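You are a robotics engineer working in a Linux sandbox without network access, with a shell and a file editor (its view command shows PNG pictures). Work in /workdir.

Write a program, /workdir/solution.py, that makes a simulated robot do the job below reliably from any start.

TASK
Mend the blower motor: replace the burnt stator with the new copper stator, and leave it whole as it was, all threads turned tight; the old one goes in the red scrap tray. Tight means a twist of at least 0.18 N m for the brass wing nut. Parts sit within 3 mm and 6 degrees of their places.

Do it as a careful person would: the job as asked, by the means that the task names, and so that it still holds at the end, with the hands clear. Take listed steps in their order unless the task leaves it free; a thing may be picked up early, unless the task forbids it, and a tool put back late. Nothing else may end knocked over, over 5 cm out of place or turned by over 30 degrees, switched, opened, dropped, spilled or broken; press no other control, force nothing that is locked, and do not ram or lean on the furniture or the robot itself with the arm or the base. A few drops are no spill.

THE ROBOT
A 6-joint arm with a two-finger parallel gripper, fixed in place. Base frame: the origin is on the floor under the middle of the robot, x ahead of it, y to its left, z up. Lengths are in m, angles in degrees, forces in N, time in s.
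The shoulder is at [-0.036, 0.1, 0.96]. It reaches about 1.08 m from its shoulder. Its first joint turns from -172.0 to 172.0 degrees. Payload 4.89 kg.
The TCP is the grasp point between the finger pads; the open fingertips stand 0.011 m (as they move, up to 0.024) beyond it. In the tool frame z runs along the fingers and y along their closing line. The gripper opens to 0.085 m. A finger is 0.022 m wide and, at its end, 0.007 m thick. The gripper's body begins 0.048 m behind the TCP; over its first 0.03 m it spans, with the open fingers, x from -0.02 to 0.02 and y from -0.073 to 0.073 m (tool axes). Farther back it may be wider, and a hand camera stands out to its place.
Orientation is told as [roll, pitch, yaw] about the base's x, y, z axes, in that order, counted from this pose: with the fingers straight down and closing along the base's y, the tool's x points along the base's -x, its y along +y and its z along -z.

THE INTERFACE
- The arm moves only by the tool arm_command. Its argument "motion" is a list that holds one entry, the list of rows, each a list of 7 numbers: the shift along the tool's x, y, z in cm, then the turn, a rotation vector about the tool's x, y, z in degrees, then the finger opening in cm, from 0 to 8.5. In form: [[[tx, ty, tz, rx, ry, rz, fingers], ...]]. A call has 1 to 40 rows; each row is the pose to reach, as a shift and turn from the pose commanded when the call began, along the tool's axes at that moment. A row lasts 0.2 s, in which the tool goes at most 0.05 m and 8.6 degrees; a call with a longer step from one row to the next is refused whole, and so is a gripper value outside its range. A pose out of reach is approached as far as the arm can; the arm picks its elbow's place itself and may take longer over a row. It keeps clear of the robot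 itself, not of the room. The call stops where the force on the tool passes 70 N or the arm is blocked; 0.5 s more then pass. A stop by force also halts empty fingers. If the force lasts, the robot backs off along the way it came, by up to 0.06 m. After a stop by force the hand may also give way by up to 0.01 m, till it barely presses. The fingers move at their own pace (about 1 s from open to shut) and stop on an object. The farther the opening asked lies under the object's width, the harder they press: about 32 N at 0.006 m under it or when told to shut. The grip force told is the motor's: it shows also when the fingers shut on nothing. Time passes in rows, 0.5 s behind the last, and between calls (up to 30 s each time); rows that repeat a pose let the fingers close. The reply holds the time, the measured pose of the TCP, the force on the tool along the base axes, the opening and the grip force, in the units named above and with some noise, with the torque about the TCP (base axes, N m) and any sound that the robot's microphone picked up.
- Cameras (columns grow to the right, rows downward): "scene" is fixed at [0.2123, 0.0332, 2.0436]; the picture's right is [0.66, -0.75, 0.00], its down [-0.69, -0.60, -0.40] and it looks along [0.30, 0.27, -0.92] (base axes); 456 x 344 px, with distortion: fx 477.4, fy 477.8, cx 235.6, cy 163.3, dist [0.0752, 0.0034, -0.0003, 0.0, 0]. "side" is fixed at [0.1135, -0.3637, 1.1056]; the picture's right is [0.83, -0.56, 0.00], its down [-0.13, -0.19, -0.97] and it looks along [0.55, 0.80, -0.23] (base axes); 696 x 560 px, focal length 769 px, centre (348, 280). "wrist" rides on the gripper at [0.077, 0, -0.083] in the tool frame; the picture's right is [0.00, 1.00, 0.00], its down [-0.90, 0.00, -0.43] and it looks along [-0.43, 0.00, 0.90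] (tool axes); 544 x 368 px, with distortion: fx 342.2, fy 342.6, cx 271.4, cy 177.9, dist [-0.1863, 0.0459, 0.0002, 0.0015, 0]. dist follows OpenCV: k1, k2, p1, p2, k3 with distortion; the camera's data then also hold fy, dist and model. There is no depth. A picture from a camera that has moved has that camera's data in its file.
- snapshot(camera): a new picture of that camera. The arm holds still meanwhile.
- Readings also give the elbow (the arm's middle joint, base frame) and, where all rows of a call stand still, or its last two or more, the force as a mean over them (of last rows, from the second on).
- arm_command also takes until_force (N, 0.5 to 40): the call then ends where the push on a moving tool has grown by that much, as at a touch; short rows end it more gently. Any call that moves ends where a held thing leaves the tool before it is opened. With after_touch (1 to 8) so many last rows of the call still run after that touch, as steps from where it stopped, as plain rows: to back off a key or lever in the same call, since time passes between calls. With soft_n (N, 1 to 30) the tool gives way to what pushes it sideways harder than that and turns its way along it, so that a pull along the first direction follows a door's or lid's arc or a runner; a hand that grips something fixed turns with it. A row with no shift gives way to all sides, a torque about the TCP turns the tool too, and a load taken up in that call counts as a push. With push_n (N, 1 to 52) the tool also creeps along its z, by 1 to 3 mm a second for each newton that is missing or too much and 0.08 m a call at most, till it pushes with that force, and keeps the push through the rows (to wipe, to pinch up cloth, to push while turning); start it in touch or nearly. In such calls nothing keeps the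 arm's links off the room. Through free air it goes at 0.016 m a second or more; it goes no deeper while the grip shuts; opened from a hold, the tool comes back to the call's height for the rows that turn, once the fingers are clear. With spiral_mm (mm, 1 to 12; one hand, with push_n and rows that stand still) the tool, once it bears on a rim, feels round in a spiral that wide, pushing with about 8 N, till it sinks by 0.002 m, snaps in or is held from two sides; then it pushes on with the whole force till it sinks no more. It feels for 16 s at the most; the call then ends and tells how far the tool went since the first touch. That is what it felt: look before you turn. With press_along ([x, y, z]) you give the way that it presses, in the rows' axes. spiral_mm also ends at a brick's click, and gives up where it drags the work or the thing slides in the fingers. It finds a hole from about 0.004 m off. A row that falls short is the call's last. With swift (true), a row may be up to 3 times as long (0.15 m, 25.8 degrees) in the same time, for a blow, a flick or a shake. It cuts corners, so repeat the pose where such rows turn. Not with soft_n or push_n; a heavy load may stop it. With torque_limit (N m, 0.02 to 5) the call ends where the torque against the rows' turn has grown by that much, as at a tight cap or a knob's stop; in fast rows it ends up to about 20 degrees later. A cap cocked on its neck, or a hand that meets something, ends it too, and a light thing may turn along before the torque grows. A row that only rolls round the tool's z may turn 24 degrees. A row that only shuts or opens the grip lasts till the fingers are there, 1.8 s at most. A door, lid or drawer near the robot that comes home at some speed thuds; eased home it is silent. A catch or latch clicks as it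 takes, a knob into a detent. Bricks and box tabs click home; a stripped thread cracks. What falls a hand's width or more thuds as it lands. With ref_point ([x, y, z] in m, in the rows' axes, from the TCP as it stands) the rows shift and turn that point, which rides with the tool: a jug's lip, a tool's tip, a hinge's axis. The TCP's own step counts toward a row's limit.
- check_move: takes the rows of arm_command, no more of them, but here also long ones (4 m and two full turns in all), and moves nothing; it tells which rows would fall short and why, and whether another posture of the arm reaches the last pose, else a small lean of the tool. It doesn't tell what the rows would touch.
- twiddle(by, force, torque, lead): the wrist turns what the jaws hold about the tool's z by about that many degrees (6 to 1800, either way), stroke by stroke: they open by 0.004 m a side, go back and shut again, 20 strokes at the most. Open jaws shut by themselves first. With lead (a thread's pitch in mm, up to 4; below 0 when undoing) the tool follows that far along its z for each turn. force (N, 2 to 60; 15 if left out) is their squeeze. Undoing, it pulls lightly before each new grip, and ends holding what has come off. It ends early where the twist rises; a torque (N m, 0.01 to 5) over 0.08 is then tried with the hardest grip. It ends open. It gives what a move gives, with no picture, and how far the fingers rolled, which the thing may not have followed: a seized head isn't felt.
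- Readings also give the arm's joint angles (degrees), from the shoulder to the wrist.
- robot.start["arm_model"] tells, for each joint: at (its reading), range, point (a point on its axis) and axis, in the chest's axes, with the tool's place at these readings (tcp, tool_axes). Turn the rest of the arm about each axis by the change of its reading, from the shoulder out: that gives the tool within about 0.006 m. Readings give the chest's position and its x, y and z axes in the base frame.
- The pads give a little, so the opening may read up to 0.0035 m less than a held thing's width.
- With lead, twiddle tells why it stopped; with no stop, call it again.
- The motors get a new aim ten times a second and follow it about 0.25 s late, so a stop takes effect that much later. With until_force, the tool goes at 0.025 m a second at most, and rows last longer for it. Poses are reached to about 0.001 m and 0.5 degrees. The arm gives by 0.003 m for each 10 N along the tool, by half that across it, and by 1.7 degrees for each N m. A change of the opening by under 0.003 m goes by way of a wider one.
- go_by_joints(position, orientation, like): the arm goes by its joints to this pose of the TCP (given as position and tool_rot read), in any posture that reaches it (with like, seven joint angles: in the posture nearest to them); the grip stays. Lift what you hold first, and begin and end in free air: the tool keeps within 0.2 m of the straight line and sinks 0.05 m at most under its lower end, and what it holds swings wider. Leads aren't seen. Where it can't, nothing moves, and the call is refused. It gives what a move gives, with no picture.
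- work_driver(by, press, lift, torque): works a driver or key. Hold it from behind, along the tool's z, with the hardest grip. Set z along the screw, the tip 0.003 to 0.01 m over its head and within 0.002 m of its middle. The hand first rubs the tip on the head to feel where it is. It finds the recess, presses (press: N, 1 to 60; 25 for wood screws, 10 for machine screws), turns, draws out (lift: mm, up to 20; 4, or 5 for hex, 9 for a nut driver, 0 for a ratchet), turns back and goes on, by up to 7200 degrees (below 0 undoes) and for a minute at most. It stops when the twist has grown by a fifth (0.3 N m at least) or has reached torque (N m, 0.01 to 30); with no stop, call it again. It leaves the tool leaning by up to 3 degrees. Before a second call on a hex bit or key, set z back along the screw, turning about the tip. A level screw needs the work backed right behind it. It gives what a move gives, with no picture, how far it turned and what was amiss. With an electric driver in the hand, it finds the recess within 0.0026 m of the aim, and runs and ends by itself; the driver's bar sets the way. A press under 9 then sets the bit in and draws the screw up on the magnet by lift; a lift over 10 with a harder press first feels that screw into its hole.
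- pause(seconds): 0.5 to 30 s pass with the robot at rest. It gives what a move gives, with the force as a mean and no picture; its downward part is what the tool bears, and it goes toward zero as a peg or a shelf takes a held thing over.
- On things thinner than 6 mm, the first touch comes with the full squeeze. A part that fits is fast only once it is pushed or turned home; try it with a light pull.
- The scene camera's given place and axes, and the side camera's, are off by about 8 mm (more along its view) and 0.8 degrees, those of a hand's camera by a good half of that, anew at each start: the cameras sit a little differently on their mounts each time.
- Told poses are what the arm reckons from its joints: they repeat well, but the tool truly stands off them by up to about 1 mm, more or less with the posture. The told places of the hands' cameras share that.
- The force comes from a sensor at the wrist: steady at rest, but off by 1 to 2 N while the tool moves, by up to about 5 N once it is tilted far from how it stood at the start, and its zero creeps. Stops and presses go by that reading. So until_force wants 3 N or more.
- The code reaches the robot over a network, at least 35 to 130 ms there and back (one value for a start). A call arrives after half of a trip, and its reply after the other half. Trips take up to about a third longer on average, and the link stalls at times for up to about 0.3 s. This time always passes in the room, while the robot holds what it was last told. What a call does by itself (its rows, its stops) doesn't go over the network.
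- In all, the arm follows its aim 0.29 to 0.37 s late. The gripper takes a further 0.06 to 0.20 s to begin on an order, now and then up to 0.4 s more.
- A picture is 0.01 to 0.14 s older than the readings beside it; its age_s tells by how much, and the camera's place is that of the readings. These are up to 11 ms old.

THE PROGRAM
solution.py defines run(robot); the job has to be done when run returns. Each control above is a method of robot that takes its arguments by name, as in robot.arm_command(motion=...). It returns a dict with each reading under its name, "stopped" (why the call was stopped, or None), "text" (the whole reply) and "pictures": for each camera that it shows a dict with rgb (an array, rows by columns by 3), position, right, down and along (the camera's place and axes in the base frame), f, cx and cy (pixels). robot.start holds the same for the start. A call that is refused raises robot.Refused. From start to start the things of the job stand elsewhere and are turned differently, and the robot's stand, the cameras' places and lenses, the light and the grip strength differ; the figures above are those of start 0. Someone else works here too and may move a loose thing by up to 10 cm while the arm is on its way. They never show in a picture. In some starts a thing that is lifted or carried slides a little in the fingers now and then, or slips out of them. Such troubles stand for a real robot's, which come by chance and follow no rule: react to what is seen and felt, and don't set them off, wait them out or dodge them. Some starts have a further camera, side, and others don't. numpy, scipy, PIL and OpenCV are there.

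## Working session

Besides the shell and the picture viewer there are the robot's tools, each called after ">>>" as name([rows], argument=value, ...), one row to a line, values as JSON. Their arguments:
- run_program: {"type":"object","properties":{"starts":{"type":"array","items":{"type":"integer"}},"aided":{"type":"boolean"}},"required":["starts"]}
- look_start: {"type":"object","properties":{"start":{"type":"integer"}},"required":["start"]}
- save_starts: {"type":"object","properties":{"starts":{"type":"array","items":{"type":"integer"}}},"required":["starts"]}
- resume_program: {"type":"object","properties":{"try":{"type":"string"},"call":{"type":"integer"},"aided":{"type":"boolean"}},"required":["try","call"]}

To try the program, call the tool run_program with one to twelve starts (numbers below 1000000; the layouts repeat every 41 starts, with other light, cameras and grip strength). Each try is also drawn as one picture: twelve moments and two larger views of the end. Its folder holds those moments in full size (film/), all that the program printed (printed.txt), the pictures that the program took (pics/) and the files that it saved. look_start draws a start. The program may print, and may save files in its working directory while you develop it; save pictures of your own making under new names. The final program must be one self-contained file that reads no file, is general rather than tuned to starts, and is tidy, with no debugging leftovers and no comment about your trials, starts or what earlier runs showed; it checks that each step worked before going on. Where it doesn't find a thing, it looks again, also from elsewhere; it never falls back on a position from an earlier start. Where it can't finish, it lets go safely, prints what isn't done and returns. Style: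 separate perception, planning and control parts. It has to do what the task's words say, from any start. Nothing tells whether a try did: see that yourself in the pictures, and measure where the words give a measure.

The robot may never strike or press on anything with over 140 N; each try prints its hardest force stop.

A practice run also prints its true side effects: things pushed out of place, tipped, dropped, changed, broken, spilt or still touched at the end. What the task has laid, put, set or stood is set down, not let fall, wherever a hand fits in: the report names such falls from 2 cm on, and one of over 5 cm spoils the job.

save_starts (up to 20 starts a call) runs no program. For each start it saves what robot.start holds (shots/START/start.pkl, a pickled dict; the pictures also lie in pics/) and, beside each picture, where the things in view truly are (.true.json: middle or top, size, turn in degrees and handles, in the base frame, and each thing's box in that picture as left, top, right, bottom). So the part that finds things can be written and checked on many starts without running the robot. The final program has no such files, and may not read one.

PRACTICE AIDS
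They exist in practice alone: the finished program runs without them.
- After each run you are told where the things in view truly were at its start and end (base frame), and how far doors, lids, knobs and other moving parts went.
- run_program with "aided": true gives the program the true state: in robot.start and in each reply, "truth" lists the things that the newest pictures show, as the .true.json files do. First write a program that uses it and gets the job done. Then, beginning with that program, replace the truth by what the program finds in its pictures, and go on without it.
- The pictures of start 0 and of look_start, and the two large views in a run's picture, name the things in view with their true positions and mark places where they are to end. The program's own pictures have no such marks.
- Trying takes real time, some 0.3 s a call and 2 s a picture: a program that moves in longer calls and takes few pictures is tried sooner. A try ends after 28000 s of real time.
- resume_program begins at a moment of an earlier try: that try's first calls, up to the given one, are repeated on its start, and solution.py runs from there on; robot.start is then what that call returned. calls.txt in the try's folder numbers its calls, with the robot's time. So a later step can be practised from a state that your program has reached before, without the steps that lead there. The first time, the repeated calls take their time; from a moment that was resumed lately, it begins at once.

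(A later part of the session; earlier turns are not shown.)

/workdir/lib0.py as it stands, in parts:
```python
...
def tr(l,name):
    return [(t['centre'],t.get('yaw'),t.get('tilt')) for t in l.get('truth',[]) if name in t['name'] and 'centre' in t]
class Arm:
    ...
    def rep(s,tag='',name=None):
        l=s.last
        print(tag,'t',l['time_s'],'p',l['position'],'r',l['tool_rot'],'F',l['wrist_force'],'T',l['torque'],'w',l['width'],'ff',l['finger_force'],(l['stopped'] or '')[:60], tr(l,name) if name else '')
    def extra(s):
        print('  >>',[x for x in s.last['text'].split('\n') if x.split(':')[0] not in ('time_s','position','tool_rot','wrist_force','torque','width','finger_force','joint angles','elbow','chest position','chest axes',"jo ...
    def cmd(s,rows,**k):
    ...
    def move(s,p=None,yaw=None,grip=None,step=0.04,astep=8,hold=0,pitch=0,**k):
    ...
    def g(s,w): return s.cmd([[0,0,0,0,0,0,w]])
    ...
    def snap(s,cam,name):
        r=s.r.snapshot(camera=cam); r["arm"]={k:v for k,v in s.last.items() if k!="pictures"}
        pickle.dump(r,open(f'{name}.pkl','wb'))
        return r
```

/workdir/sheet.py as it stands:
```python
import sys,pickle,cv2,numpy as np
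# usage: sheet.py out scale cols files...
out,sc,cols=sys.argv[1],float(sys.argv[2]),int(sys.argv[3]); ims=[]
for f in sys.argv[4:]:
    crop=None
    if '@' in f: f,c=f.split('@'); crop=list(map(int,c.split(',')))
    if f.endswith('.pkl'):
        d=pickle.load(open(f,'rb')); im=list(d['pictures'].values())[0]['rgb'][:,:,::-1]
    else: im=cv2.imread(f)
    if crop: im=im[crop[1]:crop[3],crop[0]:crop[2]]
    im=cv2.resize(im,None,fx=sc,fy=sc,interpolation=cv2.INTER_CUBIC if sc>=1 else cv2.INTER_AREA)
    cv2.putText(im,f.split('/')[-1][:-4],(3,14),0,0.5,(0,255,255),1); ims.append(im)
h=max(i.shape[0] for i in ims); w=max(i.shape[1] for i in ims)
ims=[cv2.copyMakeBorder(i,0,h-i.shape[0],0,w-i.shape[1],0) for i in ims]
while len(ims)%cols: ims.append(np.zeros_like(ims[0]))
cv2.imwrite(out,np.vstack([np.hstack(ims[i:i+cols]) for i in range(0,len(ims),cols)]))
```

>>> run_program(starts=[2,5,8,10,13,17], aided=true)

```text
start 2: the program ran to its end; ended at 90 s after 57 calls; force stops 0; side effects: none; picture: runs/014_start2/film.png
truly, at the start (base frame, m): new copper stator middle [0.596, 0.375, 0.754], turned -154.0 degrees; motor rotor middle [0.68, 0.53, 0.818], turned -90.0 degrees; motor end shield middle [0.68, 0.53, 0.821], turned -90.0 degrees; brass wing nut middle [0.68, 0.577, 0.837], turned -90.0 degrees; brass wing nut middle [0.68, 0.483, 0.837], turned -90.0 degrees; burnt stator middle [0.68, 0.53, 0.797], turned -90.0 degrees; motor scrap top [0.672, 0.239, 0.739], turned -89.0 degrees; red scrap tray middle [0.672, 0.239, 0.749], turned -89.0 degrees
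truly, at the end (base frame, m): new copper stator middle [0.597, 0.376, 0.754], turned -154.0 degrees; motor rotor middle [0.68, 0.53, 0.818], turned -90.0 degrees; motor end shield middle [0.68, 0.53, 0.821], turned -90.0 degrees; brass wing nut middle [0.68, 0.577, 0.837], turned -90.0 degrees; brass wing nut middle [0.68, 0.483, 0.837], turned -90.0 degrees; burnt stator middle [0.68, 0.53, 0.797], turned -90.0 degrees; motor scrap top [0.672, 0.239, 0.739], turned -89.0 degrees; red scrap tray middle [0.672, 0.239, 0.749], turned -89.0 degrees; green plug middle [0.677, 0.061, 0.741], turned -90.0 degrees; blower motor leaflet middle [0.929, 0.533, 0.868], turned -88.0 degrees; green lead middle [0.58, 0.035, 0.738]; rotor block middle [0.765, 0.695, 0.747], turned -90.0 degrees; green plug middle [0.677, 0.009, 0.741], turned -90.0 degrees
yaw': -90.0, 'tilt': 0, 'foot_top_z': [0.802, 0.841]}, {'name': 'brass wing nut', 'centre': [0.68, 0.577, 0.837], 'size': [0.03, 0.013, 0.017], 'yaw': -90.0, 'tilt': 0, 'foot_top_z': [0.829, 0.846]}, {'name': 'brass wing nut', 'centre': [0.68, 0.483, 0.837], 'size': [0.03, 0.013, 0.017], 'yaw': -90.0, 'tilt': 0, 'foot_top_z': [0.829, 0.846]}, {'name': 'burnt stator', 'centre': [0.68, 0.53, 0.797], 'size': [0.073, 0.073, 0.038], 'yaw': -90.0, 'tilt': 0, 'foot_top_z': [0.778, 0.816]}, {'name': 'motor scrap', 'top': [0.672, 0.239, 0.739], 'size': [0.119, 0.119], 'yaw': -89.0}, {'name': 'rotor block', 'centre': [0.765, 0.695, 0.747], 'size': [0.068, 0.068, 0.024], 'yaw': -90.0, 'tilt': 0, 'foot_top_z': [0.735, 0.759]}, {'name': 'blower motor leaflet', 'centre': [0.929, 0.533, 0.868], 'size': [0.42, 0.193, 0.265], 'yaw': -88.0, 'tilt': 0, 'foot_top_z': [0.735, 1.0]}, {'name': 'red scrap tray', 'centre': [0.672, 0.239, 0.749], 'size':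 [0.125, 0.125, 0.028], 'yaw': -89.0, 'tilt': 0, 'foot_top_z': [0.735, 0.763]}], 'pictures': {}}
stator [([0.596, 0.375, 0.754], -154.0, 0)] [0.596 0.375 0.754]
  up 31.1 [ 1. -1.  0.] (-154.0, 0) 0.0728 41.6 -4.9 
  up 32.4 [-0.  0.  0.] (-154.0, 0) 0.0728 40.9 -5.2 
  over 34.6 [ 1. -1.  1.] (-154.0, 0) 0.0728 40.8 -4.6 
  back 36.8 [-0. -0.  1.] (-154.0, 0) 0.0728 41.0 -4.5 
  down 40.8 [ 0. -0.  0.] (-154.0, 0) 0.0728 41.4 -2.6 stopped in row 2: the force on the tool changed by as much as was asked; the commanded pose now lies on the row's line, as far along as the tool got
stator [([0.596, 0.375, 0.754], -154.0, 0)] [0.596 0.375 0.754]
  up 52.6 [-1.  1. -1.] (-154.0, 0) 0.0612 40.5 -4.5 
  up 53.9 [-1.  1. -1.] (-154.0, 0) 0.0612 41.0 -4.6 
  over 57.0 [0. 1. 0.] (-154.0, 0) 0.0609 40.9 -5.2 
  back 60.1 [-1.  0. -0.] (-154.0, 0) 0.0609 40.9 -4.6 
  down 63.5 [-1.  1. -0.] (-153.0, 0) 0.0609 40.5 -1.9 stopped in row 2: the force on the tool changed by as much as was asked; the commanded pose now lies on the row's line, as far along as the tool got
stator [([0.596, 0.376, 0.754], -153.0, 0)] [0.596 0.376 0.754]
  up 75.5 [ 1.  0. -0.] (-154.0, 0) 0.0728 41.1 -4.4 
  up 76.9 [ 0.  0. -1.] (-154.0, 0) 0.0728 41.3 -4.9 
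  over 80.0 [ 0. -1. -0.] (-154.0, 0) 0.0728 41.1 -4.7 
  back 83.0 [ 0. -0. -0.] (-154.0, 0) 0.0728 41.5 -4.8 
  down 87.1 [ 0.  0. -0.] (-154.0, 0) 0.0728 41.2 -3.4 stopped in row 2: the force on the tool changed by as much as was asked; the commanded pose now lies on the row's line, as far along as the tool got

start 5: the program ran to its end; ended at 94 s after 57 calls; force stops 0; side effects: none; picture: runs/014_start5/film.png
truly, at the start (base frame, m): new copper stator middle [0.268, -0.771, 0.754], turned -176.0 degrees; motor rotor middle [0.38, -0.73, 0.818], turned 180.0 degrees; motor end shield middle [0.38, -0.73, 0.821], turned -180.0 degrees; brass wing nut middle [0.427, -0.73, 0.837], turned -180.0 degrees; brass wing nut middle [0.333, -0.73, 0.837], turned -180.0 degrees; burnt stator middle [0.38, -0.73, 0.797], turned -180.0 degrees; motor scrap top [0.14, -0.708, 0.739], turned -169.0 degrees
truly, at the end (base frame, m): new copper stator middle [0.368, -0.823, 0.754], turned 57.0 degrees; motor rotor middle [0.38, -0.73, 0.818], turned 180.0 degrees; motor end shield middle [0.38, -0.73, 0.821], turned -180.0 degrees; brass wing nut middle [0.427, -0.73, 0.837], turned -180.0 degrees; brass wing nut middle [0.333, -0.73, 0.837], turned -180.0 degrees; burnt stator middle [0.38, -0.73, 0.797], turned -180.0 degrees; motor scrap top [0.14, -0.708, 0.739], turned -169.0 degrees; blower motor leaflet middle [0.258, -0.947, 0.868], turned 175.0 degrees; rotor block middle [0.545, -0.815, 0.747], turned -180.0 degrees; red scrap tray middle [0.14, -0.708, 0.749], turned -169.0 degrees
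0.73, 0.837], 'size': [0.03, 0.013, 0.017], 'yaw': -180.0, 'tilt': 0, 'foot_top_z': [0.829, 0.846]}, {'name': 'brass wing nut', 'centre': [0.333, -0.73, 0.837], 'size': [0.03, 0.013, 0.017], 'yaw': -180.0, 'tilt': 0, 'foot_top_z': [0.829, 0.846]}, {'name': 'burnt stator', 'centre': [0.38, -0.73, 0.797], 'size': [0.073, 0.073, 0.038], 'yaw': -180.0, 'tilt': 0, 'foot_top_z': [0.778, 0.816]}, {'name': 'motor scrap', 'top': [0.14, -0.708, 0.739], 'size': [0.119, 0.119], 'yaw': -169.0}, {'name': 'rotor block', 'centre': [0.545, -0.815, 0.747], 'size': [0.068, 0.068, 0.024], 'yaw': -180.0, 'tilt': 0, 'foot_top_z': [0.735, 0.759]}, {'name': 'blower motor leaflet', 'centre': [0.259, -0.934, 0.868], 'size': [0.42, 0.193, 0.265], 'yaw': 177.0, 'tilt': 0, 'foot_top_z': [0.735, 1.0]}, {'name': 'red scrap tray', 'centre': [0.14, -0.708, 0.749], 'size': [0.125, 0.125, 0.028], 'yaw': -169.0, 'tilt': 0, 'foot_top_z': [0.735, 0.763]}], 'pictures': {}}
stator [([0.268, -0.771, 0.754], -176.0, 0)] [ 0.268 -0.771  0.754]
  up 34.2 [-0. -0.  0.] (-176.0, 0) 0.073 36.8 -4.4 
  up 35.5 [ 0. -0. -0.] (-176.0, 0) 0.073 37.4 -4.7 
  over 37.8 [ 0. -0. -0.] (-176.0, 0) 0.073 37.3 -4.3 
  back 40.0 [-0.  0.  0.] (-176.0, 0) 0.073 37.9 -4.5 
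  down 44.1 [-0. -0.  0.] (-176.0, 0) 0.073 37.5 -3.1 stopped in row 2: the force on the tool changed by as much as was asked; the commanded pose now lies on the row's line, as far along as the tool got
stator [([0.268, -0.771, 0.754], -176.0, 0)] [ 0.268 -0.771  0.754]
  up 56.0 [ 1.  0. -0.] (-176.0, 0) 0.0616 37.9 -4.5 
  up 57.4 [-18.  35. 104.] (-156.0, 69) 0.0581 1.5 0.3 
  over 58.5 [-97.  45. 128.] (56.0, 20) 0.0 27.7 -1.3 stopped in row 2: the held thing left the tool; the commanded pose is now the measured one
  back 59.5 [-103.   50.  137.] (55.0, 0) 0.0 28.5 -0.1 
  down 64.0 [-103.   50.  -24.] (55.0, 0) 0.0 28.8 1.2 stopped in row 2: the force on the tool changed by as much as was asked; the commanded pose now lies on the row's line, as far along as the tool got
stator [([0.369, -0.821, 0.754], 55.0, 0)] [ 0.369 -0.821  0.754]
  up 80.0 [-0. -0.  0.] (55.0, 1) 0.0726 37.3 -4.6 
  up 81.3 [-0.  1. -0.] (55.0, 1) 0.0726 37.6 -4.9 
  over 84.3 [ 0.  0. -1.] (55.0, 2) 0.0726 37.9 -4.9 
  back 87.1 [-0.  1. -0.] (55.0, 2) 0.0726 37.5 -4.5 
  down 90.9 [-0. -0. -1.] (55.0, 1) 0.0726 37.0 -4.1 stopped in row 2: the force on the tool changed by as much as was asked; the commanded pose now lies on the row's line, as far along as the tool got

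start 8: the program ran to its end; ended at 85 s after 57 calls; force stops 0; side effects: none; picture: runs/014_start8/film.png
truly, at the start (base frame, m): new copper stator middle [0.638, 0.517, 0.754], turned -153.0 degrees; motor rotor middle [0.68, 0.63, 0.818], turned -90.0 degrees; motor end shield middle [0.68, 0.63, 0.821], turned -90.0 degrees; brass wing nut middle [0.68, 0.677, 0.837], turned -90.0 degrees; brass wing nut middle [0.68, 0.583, 0.837], turned -90.0 degrees; burnt stator middle [0.68, 0.63, 0.797], turned -90.0 degrees; motor scrap top [0.605, 0.345, 0.739], turned -89.0 degrees
truly, at the end (base frame, m): new copper stator middle [0.64, 0.518, 0.754], turned -153.0 degrees; motor rotor middle [0.68, 0.63, 0.818], turned -90.0 degrees; motor end shield middle [0.68, 0.63, 0.821], turned -90.0 degrees; brass wing nut middle [0.68, 0.677, 0.837], turned -90.0 degrees; brass wing nut middle [0.68, 0.583, 0.837], turned -90.0 degrees; burnt stator middle [0.68, 0.63, 0.797], turned -90.0 degrees; motor scrap top [0.605, 0.345, 0.739], turned -89.0 degrees; red scrap tray middle [0.605, 0.345, 0.749], turned -89.0 degrees; blower motor leaflet middle [0.941, 0.617, 0.868], turned -89.0 degrees; rotor block middle [0.765, 0.795, 0.747], turned -90.0 degrees; green plug middle [0.677, 0.161, 0.741], turned -90.0 degrees; green lead middle [0.58, 0.135, 0.738]
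yaw': -90.0, 'tilt': 0, 'foot_top_z': [0.802, 0.841]}, {'name': 'brass wing nut', 'centre': [0.68, 0.677, 0.837], 'size': [0.03, 0.013, 0.017], 'yaw': -90.0, 'tilt': 0, 'foot_top_z': [0.829, 0.846]}, {'name': 'brass wing nut', 'centre': [0.68, 0.583, 0.837], 'size': [0.03, 0.013, 0.017], 'yaw': -90.0, 'tilt': 0, 'foot_top_z': [0.829, 0.846]}, {'name': 'burnt stator', 'centre': [0.68, 0.63, 0.797], 'size': [0.073, 0.073, 0.038], 'yaw': -90.0, 'tilt': 0, 'foot_top_z': [0.778, 0.816]}, {'name': 'motor scrap', 'top': [0.605, 0.345, 0.739], 'size': [0.119, 0.119], 'yaw': -89.0}, {'name': 'rotor block', 'centre': [0.765, 0.795, 0.747], 'size': [0.068, 0.068, 0.024], 'yaw': -90.0, 'tilt': 0, 'foot_top_z': [0.735, 0.759]}, {'name': 'blower motor leaflet', 'centre': [0.941, 0.617, 0.868], 'size': [0.42, 0.193, 0.265], 'yaw': -89.0, 'tilt': 0, 'foot_top_z': [0.735, 1.0]}, {'name': 'red scrap tray', 'centre': [0.605, 0.345, 0.749], 'size': [0.125, 0.125, 0.028], 'yaw': -89.0, 'tilt': 0, 'foot_top_z': [0.735, 0.763]}], 'pictures': {}}
stator [([0.638, 0.517, 0.754], -153.0, 0)] [0.638 0.517 0.754]
  up 32.1 [-1.  0. -0.] (-153.0, 0) 0.0727 26.5 -4.9 
  up 33.4 [ 0. -0.  1.] (-153.0, 0) 0.0727 26.8 -5.1 
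  over 35.4 [-1. -0. -0.] (-153.0, 0) 0.0727 26.2 -5.3 
  back 37.3 [-1. -0. -0.] (-153.0, 0) 0.0727 26.6 -4.5 
  down 41.3 [-0. -1.  0.] (-153.0, 0) 0.0727 26.5 -2.0 stopped in row 2: the force on the tool changed by as much as was asked; the commanded pose now lies on the row's line, as far along as the tool got
stator [([0.639, 0.518, 0.754], -153.0, 0)] [0.639 0.518 0.754]
  up 52.2 [-0.  0. -0.] (-153.0, 0) 0.0619 26.9 -4.9 
  up 53.5 [-0.  0.  0.] (-153.0, 0) 0.0619 26.3 -5.1 
  over 55.5 [-0. -0.  0.] (-153.0, 0) 0.0619 26.3 -5.3 
  back 57.5 [-1. -0. -0.] (-153.0, 0) 0.0619 26.5 -5.0 
  down 60.9 [ 0. -1. -0.] (-153.0, 0) 0.0619 26.5 -3.3 stopped in row 2: the force on the tool changed by as much as was asked; the commanded pose now lies on the row's line, as far along as the tool got
stator [([0.639, 0.518, 0.754], -153.0, 0)] [0.639 0.518 0.754]
  up 72.9 [-0.  1.  0.] (-153.0, 0) 0.0727 26.5 -5.3 
  up 74.2 [-1.  0.  0.] (-153.0, 0) 0.0727 26.3 -5.3 
  over 76.5 [-0.  0.  0.] (-153.0, 0) 0.0727 26.0 -5.1 
  back 78.4 [0. 0. 0.] (-153.0, 0) 0.0727 26.4 -5.0 
  down 82.4 [-1.  0.  0.] (-153.0, 0) 0.0727 26.5 -3.0 stopped in row 2: the force on the tool changed by as much as was asked; the commanded pose now lies on the row's line, as far along as the tool got

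start 10: the program ran to its end; ended at 92 s after 57 calls; force stops 1, the hardest at 78 N; side effects: motor stator is still touched; picture: runs/014_start10/film.png
truly, at the start (base frame, m): new copper stator middle [0.708, 0.459, 0.754], turned -168.0 degrees; motor rotor middle [0.68, 0.58, 0.818], turned -90.0 degrees; motor end shield middle [0.68, 0.58, 0.821], turned -90.0 degrees; brass wing nut middle [0.68, 0.627, 0.837], turned -90.0 degrees; brass wing nut middle [0.68, 0.533, 0.837], turned -90.0 degrees; burnt stator middle [0.68, 0.58, 0.797], turned -90.0 degrees; motor scrap top [0.577, 0.337, 0.739], turned -81.0 degrees
truly, at the end (base frame, m): new copper stator middle [0.709, 0.459, 0.893], turned -172.0 degrees; motor rotor middle [0.68, 0.58, 0.818], turned -90.0 degrees; motor end shield middle [0.68, 0.58, 0.821], turned -90.0 degrees; brass wing nut middle [0.68, 0.627, 0.837], turned -90.0 degrees; brass wing nut middle [0.68, 0.533, 0.837], turned -90.0 degrees; burnt stator middle [0.68, 0.58, 0.797], turned -90.0 degrees; motor scrap top [0.577, 0.337, 0.739], turned -81.0 degrees; red scrap tray middle [0.577, 0.337, 0.749], turned -81.0 degrees; blower motor leaflet middle [0.923, 0.626, 0.868], turned -91.0 degrees; rotor block middle [0.765, 0.745, 0.747], turned -90.0 degrees; green lead middle [0.58, 0.085, 0.738]
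 'centre': [0.68, 0.533, 0.837], 'size': [0.03, 0.013, 0.017], 'yaw': -90.0, 'tilt': 0, 'foot_top_z': [0.829, 0.846]}, {'name': 'burnt stator', 'centre': [0.68, 0.58, 0.797], 'size': [0.073, 0.073, 0.038], 'yaw': -90.0, 'tilt': 0, 'foot_top_z': [0.778, 0.816]}, {'name': 'motor scrap', 'top': [0.577, 0.337, 0.739], 'size': [0.119, 0.119], 'yaw': -81.0}, {'name': 'rotor block', 'centre': [0.765, 0.745, 0.747], 'size': [0.068, 0.068, 0.024], 'yaw': -90.0, 'tilt': 0, 'foot_top_z': [0.735, 0.759]}, {'name': 'blower motor leaflet', 'centre': [0.923, 0.626, 0.868], 'size': [0.42, 0.193, 0.265], 'yaw': -91.0, 'tilt': 0, 'foot_top_z': [0.735, 1.0]}, {'name': 'red scrap tray', 'centre': [0.577, 0.337, 0.749], 'size': [0.125, 0.125, 0.028], 'yaw': -81.0, 'tilt': 0, 'foot_top_z': [0.735, 0.763]}], 'pictures': {}}
stator [([0.708, 0.459, 0.754], -168.0, 0)] [0.708 0.459 0.754]
  up 32.9 [ 0. -1.  0.] (-168.0, 0) 0.0728 31.5 -5.1 
  up 34.2 [ 0. -1.  0.] (-168.0, 0) 0.0728 31.2 -4.5 
  over 36.5 [ 0. -1.  0.] (-168.0, 0) 0.0728 31.5 -4.7 
  back 38.6 [ 1. -0. -0.] (-168.0, 0) 0.0728 31.3 -4.5 
  down 42.6 [ 1. -1.  0.] (-168.0, 0) 0.0728 31.6 -1.2 stopped in row 2: the force on the tool changed by as much as was asked; the commanded pose now lies on the row's line, as far along as the tool got
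stator [([0.708, 0.459, 0.754], -168.0, 0)] [0.708 0.459 0.754]
  up 53.8 [-0.  1. -0.] (-168.0, 0) 0.0621 31.8 -4.5 
  up 55.1 [-0.  0.  0.] (-168.0, 0) 0.0621 31.3 -4.7 
  over 57.3 [-0.  1. -0.] (-168.0, 0) 0.0621 31.8 -4.5 
  back 59.4 [-1. -0. -0.] (-168.0, 0) 0.0621 31.4 -4.3 
  down 62.8 [-0.  1. -0.] (-168.0, 0) 0.0621 31.3 -2.9 stopped in row 2: the force on the tool changed by as much as was asked; the commanded pose now lies on the row's line, as far along as the tool got
stator [([0.708, 0.458, 0.754], -168.0, 0)] [0.708 0.458 0.754]
  up 75.0 [-3. -2. 52.] (-170.0, 0) 0.0623 0.0 0.4 
  up 76.0 [-3. -2. 62.] (-170.0, 0) 0.0 18.8 0.9 stopped in row 2: the held thing left the tool; the commanded pose is now the measured one
  over 77.6 [-36.  49.  83.] (-170.0, 0) 0.0 0.0 -0.1 stopped in row 5: the force on the tool passed its limit at 78 N (the readings are from after the stop); the commanded pose is now the measured one
  back 78.9 [ -3.  -3. 152.] (-170.0, 0) 0.0 0.0 0.2 
  down 83.3 [-2. -3. -9.] (-170.0, 0) 0.0 0.1 0.8 stopped in row 2: the force on the tool changed by as much as was asked; the commanded pose now lies on the row's line, as far along as the tool got

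start 13: the program ran to its end; ended at 92 s after 57 calls; force stops 0; side effects: none; picture: runs/014_start13/film.png
truly, at the start (base frame, m): new copper stator middle [0.859, 0.296, 0.754], turned 93.0 degrees; motor rotor middle [0.78, 0.43, 0.818], turned -90.0 degrees; motor end shield middle [0.78, 0.43, 0.821], turned -90.0 degrees; brass wing nut middle [0.78, 0.477, 0.837], turned -90.0 degrees; brass wing nut middle [0.78, 0.383, 0.837], turned -90.0 degrees; burnt stator middle [0.78, 0.43, 0.797], turned -90.0 degrees; motor scrap top [0.663, 0.24, 0.739], turned -75.0 degrees; red lead middle [0.679, -0.205, 0.738]; green lead middle [0.68, -0.065, 0.738]; red plug middle [0.777, -0.179, 0.741], turned -90.0 degrees; red plug middle [0.777, -0.231, 0.741], turned -90.0 degrees; green plug middle [0.777, -0.091, 0.741], turned -90.0 degrees; green plug middle [0.777, -0.039, 0.741], turned -90.0 degrees
truly, at the end (base frame, m): new copper stator middle [0.86, 0.296, 0.754], turned 101.0 degrees; motor rotor middle [0.78, 0.43, 0.818], turned -90.0 degrees; motor end shield middle [0.78, 0.43, 0.821], turned -90.0 degrees; brass wing nut middle [0.78, 0.477, 0.837], turned -90.0 degrees; brass wing nut middle [0.78, 0.383, 0.838], turned -54.0 degrees; burnt stator middle [0.78, 0.43, 0.797], turned -90.0 degrees; motor scrap top [0.663, 0.24, 0.739], turned -75.0 degrees; red scrap tray middle [0.663, 0.24, 0.749], turned -75.0 degrees; blower motor leaflet middle [1.031, 0.512, 0.868], turned -93.0 degrees; rotor block middle [0.865, 0.595, 0.747], turned -90.0 degrees; green plug middle [0.777, -0.039, 0.741], turned -90.0 degrees; green plug middle [0.777, -0.091, 0.741], turned -90.0 degrees; green lead middle [0.68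, -0.065, 0.738]
 {'name': 'brass wing nut', 'centre': [0.78, 0.477, 0.837], 'size': [0.03, 0.013, 0.017], 'yaw': -90.0, 'tilt': 0, 'foot_top_z': [0.829, 0.846]}, {'name': 'brass wing nut', 'centre': [0.78, 0.383, 0.837], 'size': [0.03, 0.013, 0.017], 'yaw': -90.0, 'tilt': 0, 'foot_top_z': [0.829, 0.846]}, {'name': 'burnt stator', 'centre': [0.78, 0.43, 0.797], 'size': [0.073, 0.073, 0.038], 'yaw': -90.0, 'tilt': 0, 'foot_top_z': [0.778, 0.816]}, {'name': 'motor scrap', 'top': [0.663, 0.24, 0.739], 'size': [0.119, 0.119], 'yaw': -75.0}, {'name': 'rotor block', 'centre': [0.865, 0.595, 0.747], 'size': [0.068, 0.068, 0.024], 'yaw': -90.0, 'tilt': 0, 'foot_top_z': [0.735, 0.759]}, {'name': 'red scrap tray', 'centre': [0.663, 0.24, 0.749], 'size': [0.125, 0.125, 0.028], 'yaw': -75.0, 'tilt': 0, 'foot_top_z': [0.735, 0.763]}, {'name': 'blower motor leaflet', 'centre': [1.031, 0.512, 0.868], 'size': [0.42, 0.193, 0.265], 'yaw': -93.0, 'tilt': 0, 'foot_top_z': [0.735, 1.0]}], 'pictures': {}}
stator [([0.859, 0.296, 0.754], 93.0, 0)] [0.859 0.296 0.754]
  up 34.9 [14.  4. 52.] (93.0, 0) 0.0624 0.1 0.1 
  up 35.7 [14.  4. 53.] (93.0, 0) 0.0 9.2 -1.3 stopped in row 2: the held thing left the tool; the commanded pose is now the measured one
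  over 38.1 [-165.  238.  152.] (93.0, 0) 0.0 26.4 -0.3 
  back 40.4 [ 14.   4. 153.] (93.0, 0) 0.0 26.0 -0.1 
  down 43.4 [14.  4. 26.] (93.0, 0) 0.0 26.7 1.1 stopped in row 1: the force on the tool changed by as much as was asked; the commanded pose now lies on the row's line, as far along as the tool got
stator [([0.859, 0.297, 0.754], 101.0, 0)] [0.859 0.297 0.754]
  up 55.5 [-0.  0. -0.] (101.0, 0) 0.062 32.9 -4.4 
  up 56.8 [-0.  0.  0.] (101.0, 0) 0.062 32.5 -5.2 
  over 59.4 [ 0. -0.  0.] (101.0, 0) 0.062 32.2 -3.9 
  back 62.6 [-0.  1.  0.] (101.0, 0) 0.062 32.6 -4.7 
  down 67.0 [-0.  0. -0.] (101.0, 0) 0.062 32.6 -3.0 stopped in row 2: the force on the tool changed by as much as was asked; the commanded pose now lies on the row's line, as far along as the tool got
stator [([0.86, 0.297, 0.754], 101.0, 0)] [0.86  0.297 0.754]
  up 79.1 [ 0. -1.  0.] (101.0, 0) 0.0728 32.6 -4.8 
  up 80.5 [ 1. -1.  0.] (101.0, 0) 0.0728 32.5 -4.9 
  over 82.8 [ 1. -1.  0.] (101.0, 0) 0.0728 32.9 -4.6 
  back 85.2 [ 0. -1.  0.] (101.0, 0) 0.0728 32.8 -4.5 
  down 89.4 [ 1. -0.  0.] (101.0, 0) 0.0728 32.6 -3.1 stopped in row 2: the force on the tool changed by as much as was asked; the commanded pose now lies on the row's line, as far along as the tool got

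start 17: the program ran to its end; ended at 92 s after 57 calls; force stops 0; side effects: none; picture: runs/014_start17/film.png
truly, at the start (base frame, m): new copper stator middle [0.603, 0.293, 0.754], turned 122.0 degrees; motor rotor middle [0.68, 0.43, 0.818], turned -90.0 degrees; motor end shield middle [0.68, 0.43, 0.821], turned -90.0 degrees; brass wing nut middle [0.68, 0.477, 0.837], turned -90.0 degrees; brass wing nut middle [0.68, 0.383, 0.837], turned -90.0 degrees; burnt stator middle [0.68, 0.43, 0.797], turned -90.0 degrees; motor scrap top [0.737, 0.254, 0.739], turned -97.0 degrees
truly, at the end (base frame, m): new copper stator middle [0.533, 0.355, 0.754], turned 109.0 degrees; motor rotor middle [0.68, 0.43, 0.818], turned -90.0 degrees; motor end shield middle [0.68, 0.43, 0.821], turned -90.0 degrees; brass wing nut middle [0.68, 0.477, 0.837], turned -90.0 degrees; brass wing nut middle [0.68, 0.383, 0.837], turned -90.0 degrees; burnt stator middle [0.68, 0.43, 0.797], turned -90.0 degrees; motor scrap top [0.737, 0.254, 0.739], turned -97.0 degrees; red scrap tray middle [0.737, 0.254, 0.749], turned -97.0 degrees; rotor block middle [0.765, 0.595, 0.747], turned -90.0 degrees; blower motor leaflet middle [0.924, 0.418, 0.868], turned -89.0 degrees; green plug middle [0.677, -0.039, 0.741], turned -90.0 degrees
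g nut', 'centre': [0.68, 0.477, 0.837], 'size': [0.03, 0.013, 0.017], 'yaw': -90.0, 'tilt': 0, 'foot_top_z': [0.829, 0.846]}, {'name': 'brass wing nut', 'centre': [0.68, 0.383, 0.837], 'size': [0.03, 0.013, 0.017], 'yaw': -90.0, 'tilt': 0, 'foot_top_z': [0.829, 0.846]}, {'name': 'burnt stator', 'centre': [0.68, 0.43, 0.797], 'size': [0.073, 0.073, 0.038], 'yaw': -90.0, 'tilt': 0, 'foot_top_z': [0.778, 0.816]}, {'name': 'motor scrap', 'top': [0.737, 0.254, 0.739], 'size': [0.119, 0.119], 'yaw': -97.0}, {'name': 'rotor block', 'centre': [0.765, 0.595, 0.747], 'size': [0.068, 0.068, 0.024], 'yaw': -90.0, 'tilt': 0, 'foot_top_z': [0.735, 0.759]}, {'name': 'red scrap tray', 'centre': [0.737, 0.254, 0.749], 'size': [0.125, 0.125, 0.028], 'yaw': -97.0, 'tilt': 0, 'foot_top_z': [0.735, 0.763]}, {'name': 'blower motor leaflet', 'centre': [0.924, 0.418, 0.868], 'size': [0.42, 0.193, 0.265], 'yaw': -89.0, 'tilt': 0, 'foot_top_z': [0.735, 1.0]}], 'pictures': {}}
stator [([0.603, 0.293, 0.754], 122.0, 0)] [0.603 0.293 0.754]
  up 31.0 [ 0. -0. -0.] (122.0, 0) 0.0728 38.3 -4.7 
  up 32.2 [ 0. -0.  0.] (122.0, 0) 0.0728 38.0 -5.2 
  over 35.0 [-0. -1.  0.] (122.0, 0) 0.0728 38.1 -5.0 
  back 37.8 [ 0. -0. -0.] (122.0, 0) 0.0728 38.1 -4.5 
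  down 41.7 [ 0. -1. -0.] (122.0, 0) 0.0728 38.2 -2.8 stopped in row 2: the force on the tool changed by as much as was asked; the commanded pose now lies on the row's line, as far along as the tool got
stator [([0.603, 0.295, 0.754], 122.0, 0)] [0.603 0.295 0.754]
  up 52.8 [ 1.  1. -0.] (122.0, 0) 0.0616 38.3 -5.1 
  up 54.8 [ 37. -34. 137.] (116.0, 0) 0.0 29.3 -0.2 stopped in row 3: the held thing left the tool; the commanded pose is now the measured one
  over 57.6 [ 15. 200. 137.] (116.0, 0) 0.0 28.9 -0.2 
  back 60.3 [ 37. -34. 136.] (116.0, 0) 0.0 28.9 -0.2 
  down 65.5 [ 38. -34. -25.] (116.0, 0) 0.0 28.7 0.8 stopped in row 2: the force on the tool changed by as much as was asked; the commanded pose now lies on the row's line, as far along as the tool got
stator [([0.532, 0.354, 0.754], 109.0, 0)] [0.532 0.354 0.754]
  up 78.8 [-0. -0.  0.] (109.0, 0) 0.0728 38.7 -5.1 
  up 80.0 [-0. -0. -0.] (109.0, 0) 0.0728 38.6 -5.0 
  over 82.7 [-1. -1.  0.] (109.0, 0) 0.0728 38.7 -4.7 
  back 85.2 [ 0. -0.  1.] (109.0, 0) 0.0728 38.6 -4.4 
  down 89.2 [-1. -0. -0.] (109.0, 0) 0.0728 38.5 -2.6 stopped in row 2: the force on the tool changed by as much as was asked; the commanded pose now lies on the row's line, as far along as the tool got
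```

```bash
cd /workdir
for s in 8 10; do grep -a -A0 "fall\|short\|reach" runs/014_start$s/printed.txt | cut -c1-420; done; grep -a "^[oc][0-3]" runs/014_start8/printed.txt | cut -c1-60; ls runs/014_start10/film; tail -22 runs/014_start10/calls.txt | tr '\n' ';'
```

```text
{'stopped': None, 'text': 'every row is in reach', 'every row is in reach': '', 'truth': [{'name': 'new copper stator', 'centre': [0.638, 0.517, 0.754], 'size': [0.073, 0.073, 0.038], 'yaw': -153.0, 'tilt': 0, 'foot_top_z': [0.735, 0.773]}, {'name': 'motor rotor', 'centre': [0.68, 0.63, 0.818], 'size': [0.043, 0.043, 0.102], 'yaw': -90.0, 'tilt': 0, 'foot_top_z': [0.767, 0.869]}, {'name': 'motor end shield', 'centre'
{'stopped': None, 'text': 'every row is in reach', 'every row is in reach': '', 'truth': [{'name': 'new copper stator', 'centre': [0.708, 0.459, 0.754], 'size': [0.073, 0.073, 0.038], 'yaw': -168.0, 'tilt': 0, 'foot_top_z': [0.735, 0.773]}, {'name': 'motor rotor', 'centre': [0.68, 0.58, 0.818], 'size': [0.043, 0.043, 0.102], 'yaw': -90.0, 'tilt': 0, 'foot_top_z': [0.767, 0.869]}, {'name': 'motor end shield', 'centre'
o0 [ 0.0004 -0.0004  0.0001] [([0.638, 0.517, 0.754], -153.0
c0 [-0.0004 -0.0005 -0.0008] [([0.638, 0.517, 0.754], -153.0
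c1 [-0.0005 -0.0003 -0.0004] [([0.638, 0.517, 0.754], -153.0
c2 [-0.0002 -0.0008 -0.0002] [([0.638, 0.517, 0.754], -153.0
c3 [ 0.0001 -0.0008 -0.0002] [([0.638, 0.517, 0.754], -153.0
00_0s.png
01_8s.png
02_19s.png
03_26s.png
04_32s.png
05_44s.png
06_51s.png
07_63s.png
08_68s.png
09_74s.png
10_90s.png
11_92s.png
36 55.1 s arm_command;37 55.2 s snapshot;38 57.3 s arm_command;39 59.4 s arm_command;40 60.7 s arm_command;41 62.8 s arm_command;42 64.1 s arm_command;43 65.4 s arm_command;44 66.3 s arm_command;45 67.4 s arm_command;46 68.3 s arm_command;47 71.5 s arm_command;48 73.8 s arm_command;49 75.0 s arm_command;50 76.0 s arm_command;51 76.0 s snapshot;52 77.6 s arm_command;53 78.9 s arm_command;54 80.2 s arm_command;55 83.3 s arm_command;56 89.6 s arm_command;57 91.7 s arm_command;
```

View /workdir/runs/014_start10/film.png

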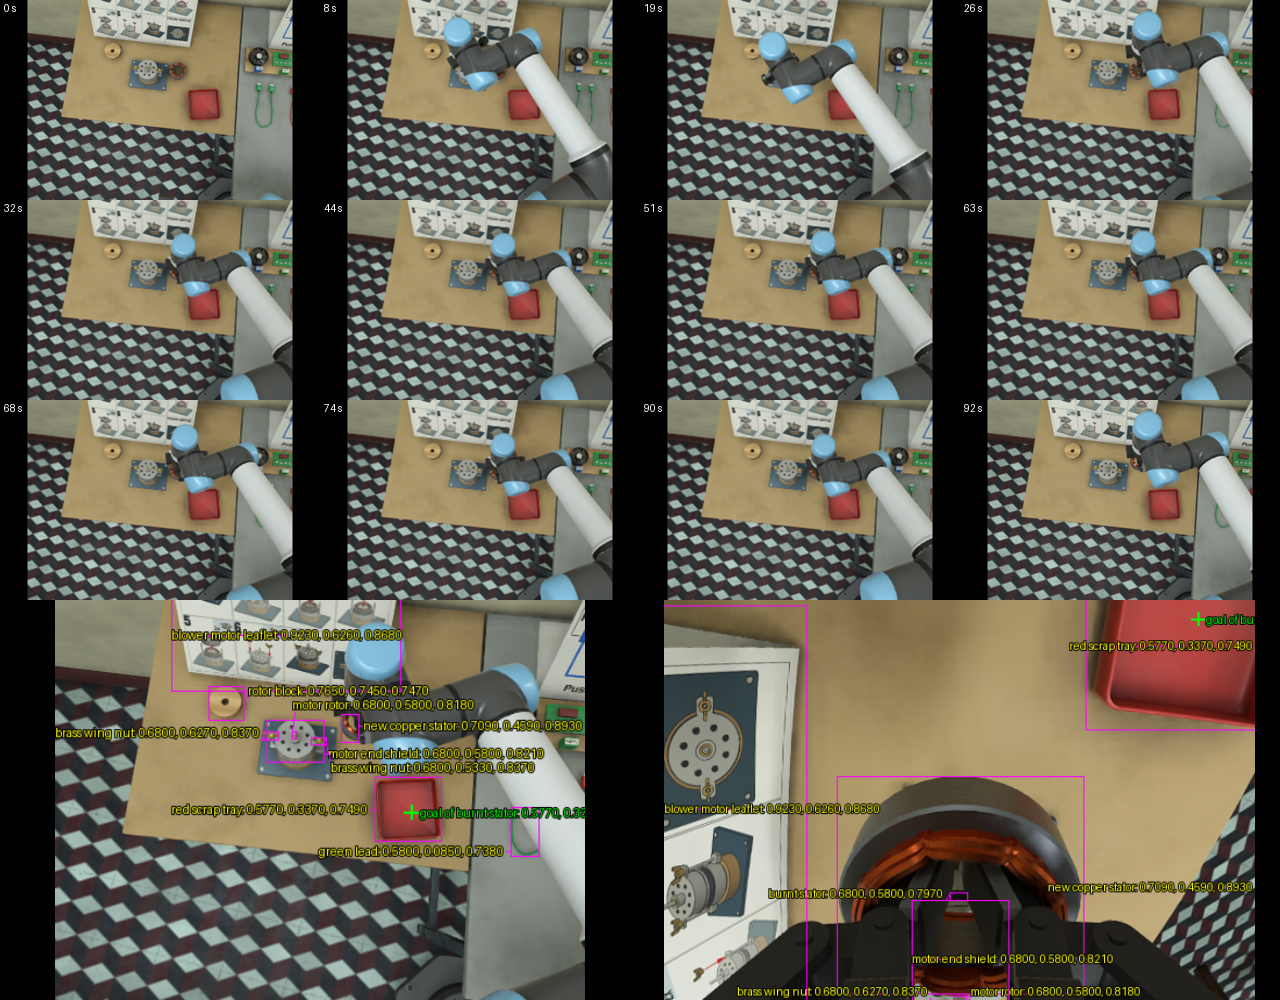

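```bash
cd /workdir; cat > ex10.py <<'E'
def run(robot):
    a=Arm(robot,8.5); a.rep('begin','copper'); a.snap('wrist','a'); a.snap('side','a2')
    a.g(0); a.rep('shut','copper'); a.extra(); a.snap('wrist','b'); a.snap('side','b2')
E
cat lib0.py ex10.py > solution.py; sed -n 15,24p runs/014_start13/calls.txt | tr '\n' ';'
```

```text
15 23.4 s snapshot;16 27.3 s arm_command;17 28.5 s arm_command;18 29.6 s arm_command;19 31.6 s arm_command;20 33.6 s arm_command;21 34.9 s arm_command;22 35.7 s arm_command;23 35.8 s snapshot;24 38.1 s arm_command;
```

>>> resume_program(try="runs/014_start10", call=47, aided=true)

```text
start 10: the program ran to its end; ended at 74 s after 5 calls; force stops 0; side effects: motor stator is still touched; picture: runs/015_start10/film.png
truly, at the start (base frame, m): new copper stator middle [0.708, 0.459, 0.754], turned -168.0 degrees; motor rotor middle [0.68, 0.58, 0.818], turned -90.0 degrees; motor end shield middle [0.68, 0.58, 0.821], turned -90.0 degrees; brass wing nut middle [0.68, 0.627, 0.837], turned -90.0 degrees; brass wing nut middle [0.68, 0.533, 0.837], turned -90.0 degrees; burnt stator middle [0.68, 0.58, 0.797], turned -90.0 degrees; motor scrap top [0.577, 0.337, 0.739], turned -81.0 degrees
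truly, at the end (base frame, m): new copper stator middle [0.708, 0.458, 0.754], turned -168.0 degrees; motor rotor middle [0.68, 0.58, 0.818], turned -90.0 degrees; motor end shield middle [0.68, 0.58, 0.821], turned -90.0 degrees; brass wing nut middle [0.68, 0.627, 0.837], turned -90.0 degrees; brass wing nut middle [0.68, 0.533, 0.837], turned -90.0 degrees; burnt stator middle [0.68, 0.58, 0.797], turned -90.0 degrees; motor scrap top [0.577, 0.337, 0.739], turned -81.0 degrees; red scrap tray middle [0.577, 0.337, 0.749], turned -81.0 degrees; blower motor leaflet middle [0.923, 0.626, 0.868], turned -91.0 degrees; rotor block middle [0.765, 0.745, 0.747], turned -90.0 degrees; green plug middle [0.677, 0.059, 0.741], turned -90.0 degrees
begin t 71.5 p [0.7083, 0.4585, 0.7677] r [-0.3, 0.2, 102.8] F [0.3, 0.4, 0.2] T [-0.06, 0.04, 0.03] w 0.0853 ff 0.1  [([0.708, 0.458, 0.754], -168.0, 0)]
shut t 74.0 p [0.7082, 0.4585, 0.768] r [-0.2, 0.2, 102.8] F [-0.6, 0.3, 0.0] T [-0.04, -0.07, 0.0] w 0.0728 ff 31.6  [([0.708, 0.458, 0.754], -168.0, 0)]
  >> ['mean force: [-0.18, 0.27, 0.17]']
```

```bash
cd /workdir; R=$(ls -d runs/*/ | tail -1); python3 sheet.py v/a.png 0.8 4 $R/a.pkl $R/b.pkl $R/a2.pkl $R/b2.pkl
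```

```text
(no output)
```

View /workdir/v/a.png

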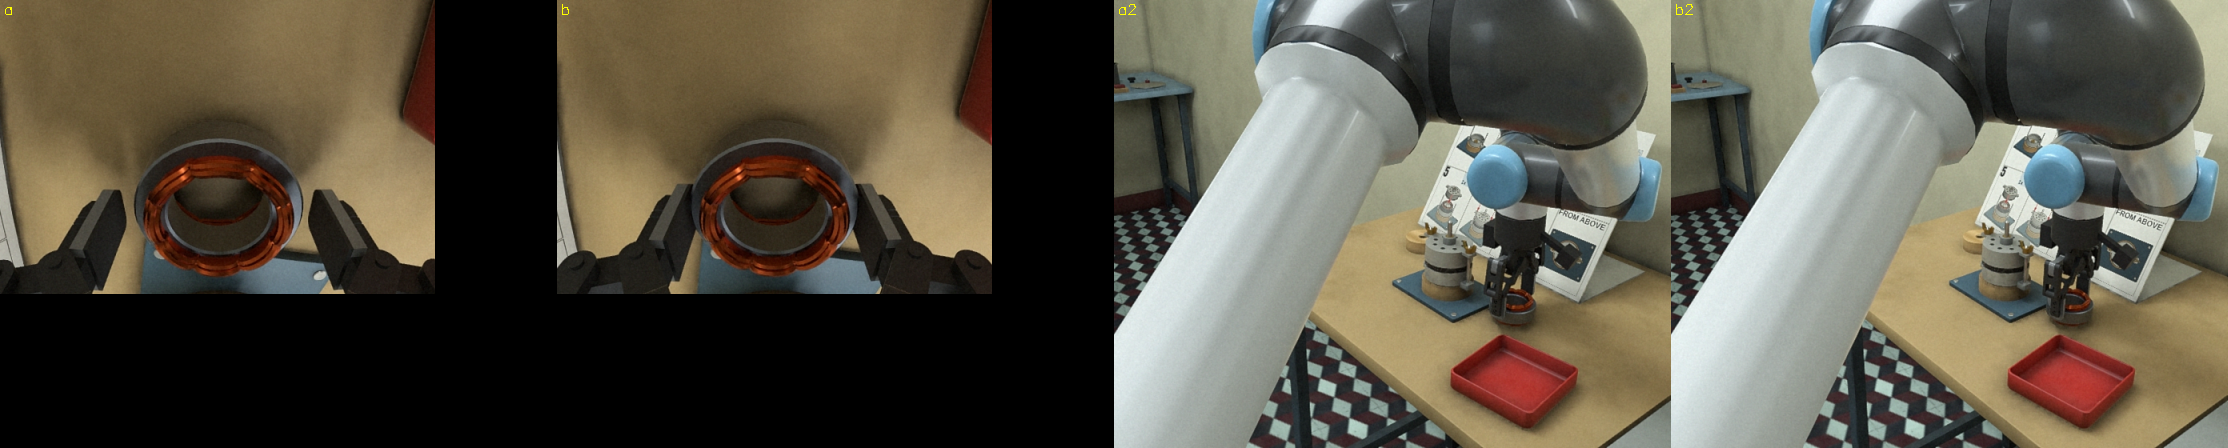

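```bash
cd /workdir
cat > ex11.py <<'E'
def run(robot):
    a=Arm(robot); log=open('log.txt','w')
    T={t['name']:t for t in robot.start['truth']}
    c=np.array(T['motor end shield']['centre'][:2]); phi=T['motor end shield']['yaw']+90
    v=np.array([math.cos(math.radians(phi)),math.sin(math.radians(phi))]); u=np.array([-v[1],v[0]])
    b=np.array([0.06,0]); rad=(c-b)/np.linalg.norm(c-b); az=math.degrees(math.atan2(rad[1],rad[0]))
    def st(): return np.array(tr(a.last,'copper')[0][0])
    a.move([*(c-0.08*rad),0.98],az); a.snap('wrist','o'); a.snap('scene','sc'); a.g(8.4)
    spots=[c-0.12*v+0.10*u,c-0.12*v-0.02*u]
    for k in range(8):
        s=st(); r=s[:2]-c; yaw=math.degrees(math.atan2(r[1],r[0]))
        if (s[:2]-c)@v>0.06 and abs((s[:2]-c)@u)<0.08: yaw=phi
        elif (s[:2]-c)@v<-0.06: yaw=phi
        else: yaw=phi+90
        a.move([*s[:2],0.92],yaw,grip=8.5); s=st(); print('stator',k,tr(a.last,'copper'),file=log)
        if tr(a.last,'copper')[0][2]%180>5: break
        a.move([*s[:2],0.86],yaw); a.snap('wrist',f's{k}'); a.z(0.768,step=0.02); a.g(0); r0=a.p-st(); t0=a.last['time_s']
        def rel(t):
            d=np.round((a.p-st()-r0)*1000)
            bad=np.abs(d).max()>1.5 or a.last['width']<0.071
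            if bad: print(' ',t,round(a.last['time_s']-t0,1),a.last['position'][2],d,tr(a.last,'copper')[0][1:],a.last['width'],a.last['finger_force'],a.last['wrist_force'][2],(a.last['stopped'] or '')[:50],a.last.get('sound',''),file=log)
            return a.last['width']<0.055 or a.last['finger_force']<5
        lost=False
        for i,z in enumerate((0.78,0.80,0.84,0.90)):
            a.z(z,step=0.02)
            if rel('up'): lost=True; break
        if not lost:
            a.snap('wrist',f'h{k}')
            a.move([*spots[k%2],0.90],phi); lost=rel('over')
        if not lost: a.z(0.785); lost=rel('low')
        if not lost: a.z(0.755,until_force=4); rel('down')
        else: a.last=robot.pause(seconds=1); rel('after'); a.extra(); a.z(0.92)
        a.g(8.5); a.z(0.92)
E
sed -i "s/print('  >>',/0 and print('  >>',/" lib0.py; cat lib0.py ex11.py > solution.py
```

```text
(no output)
```

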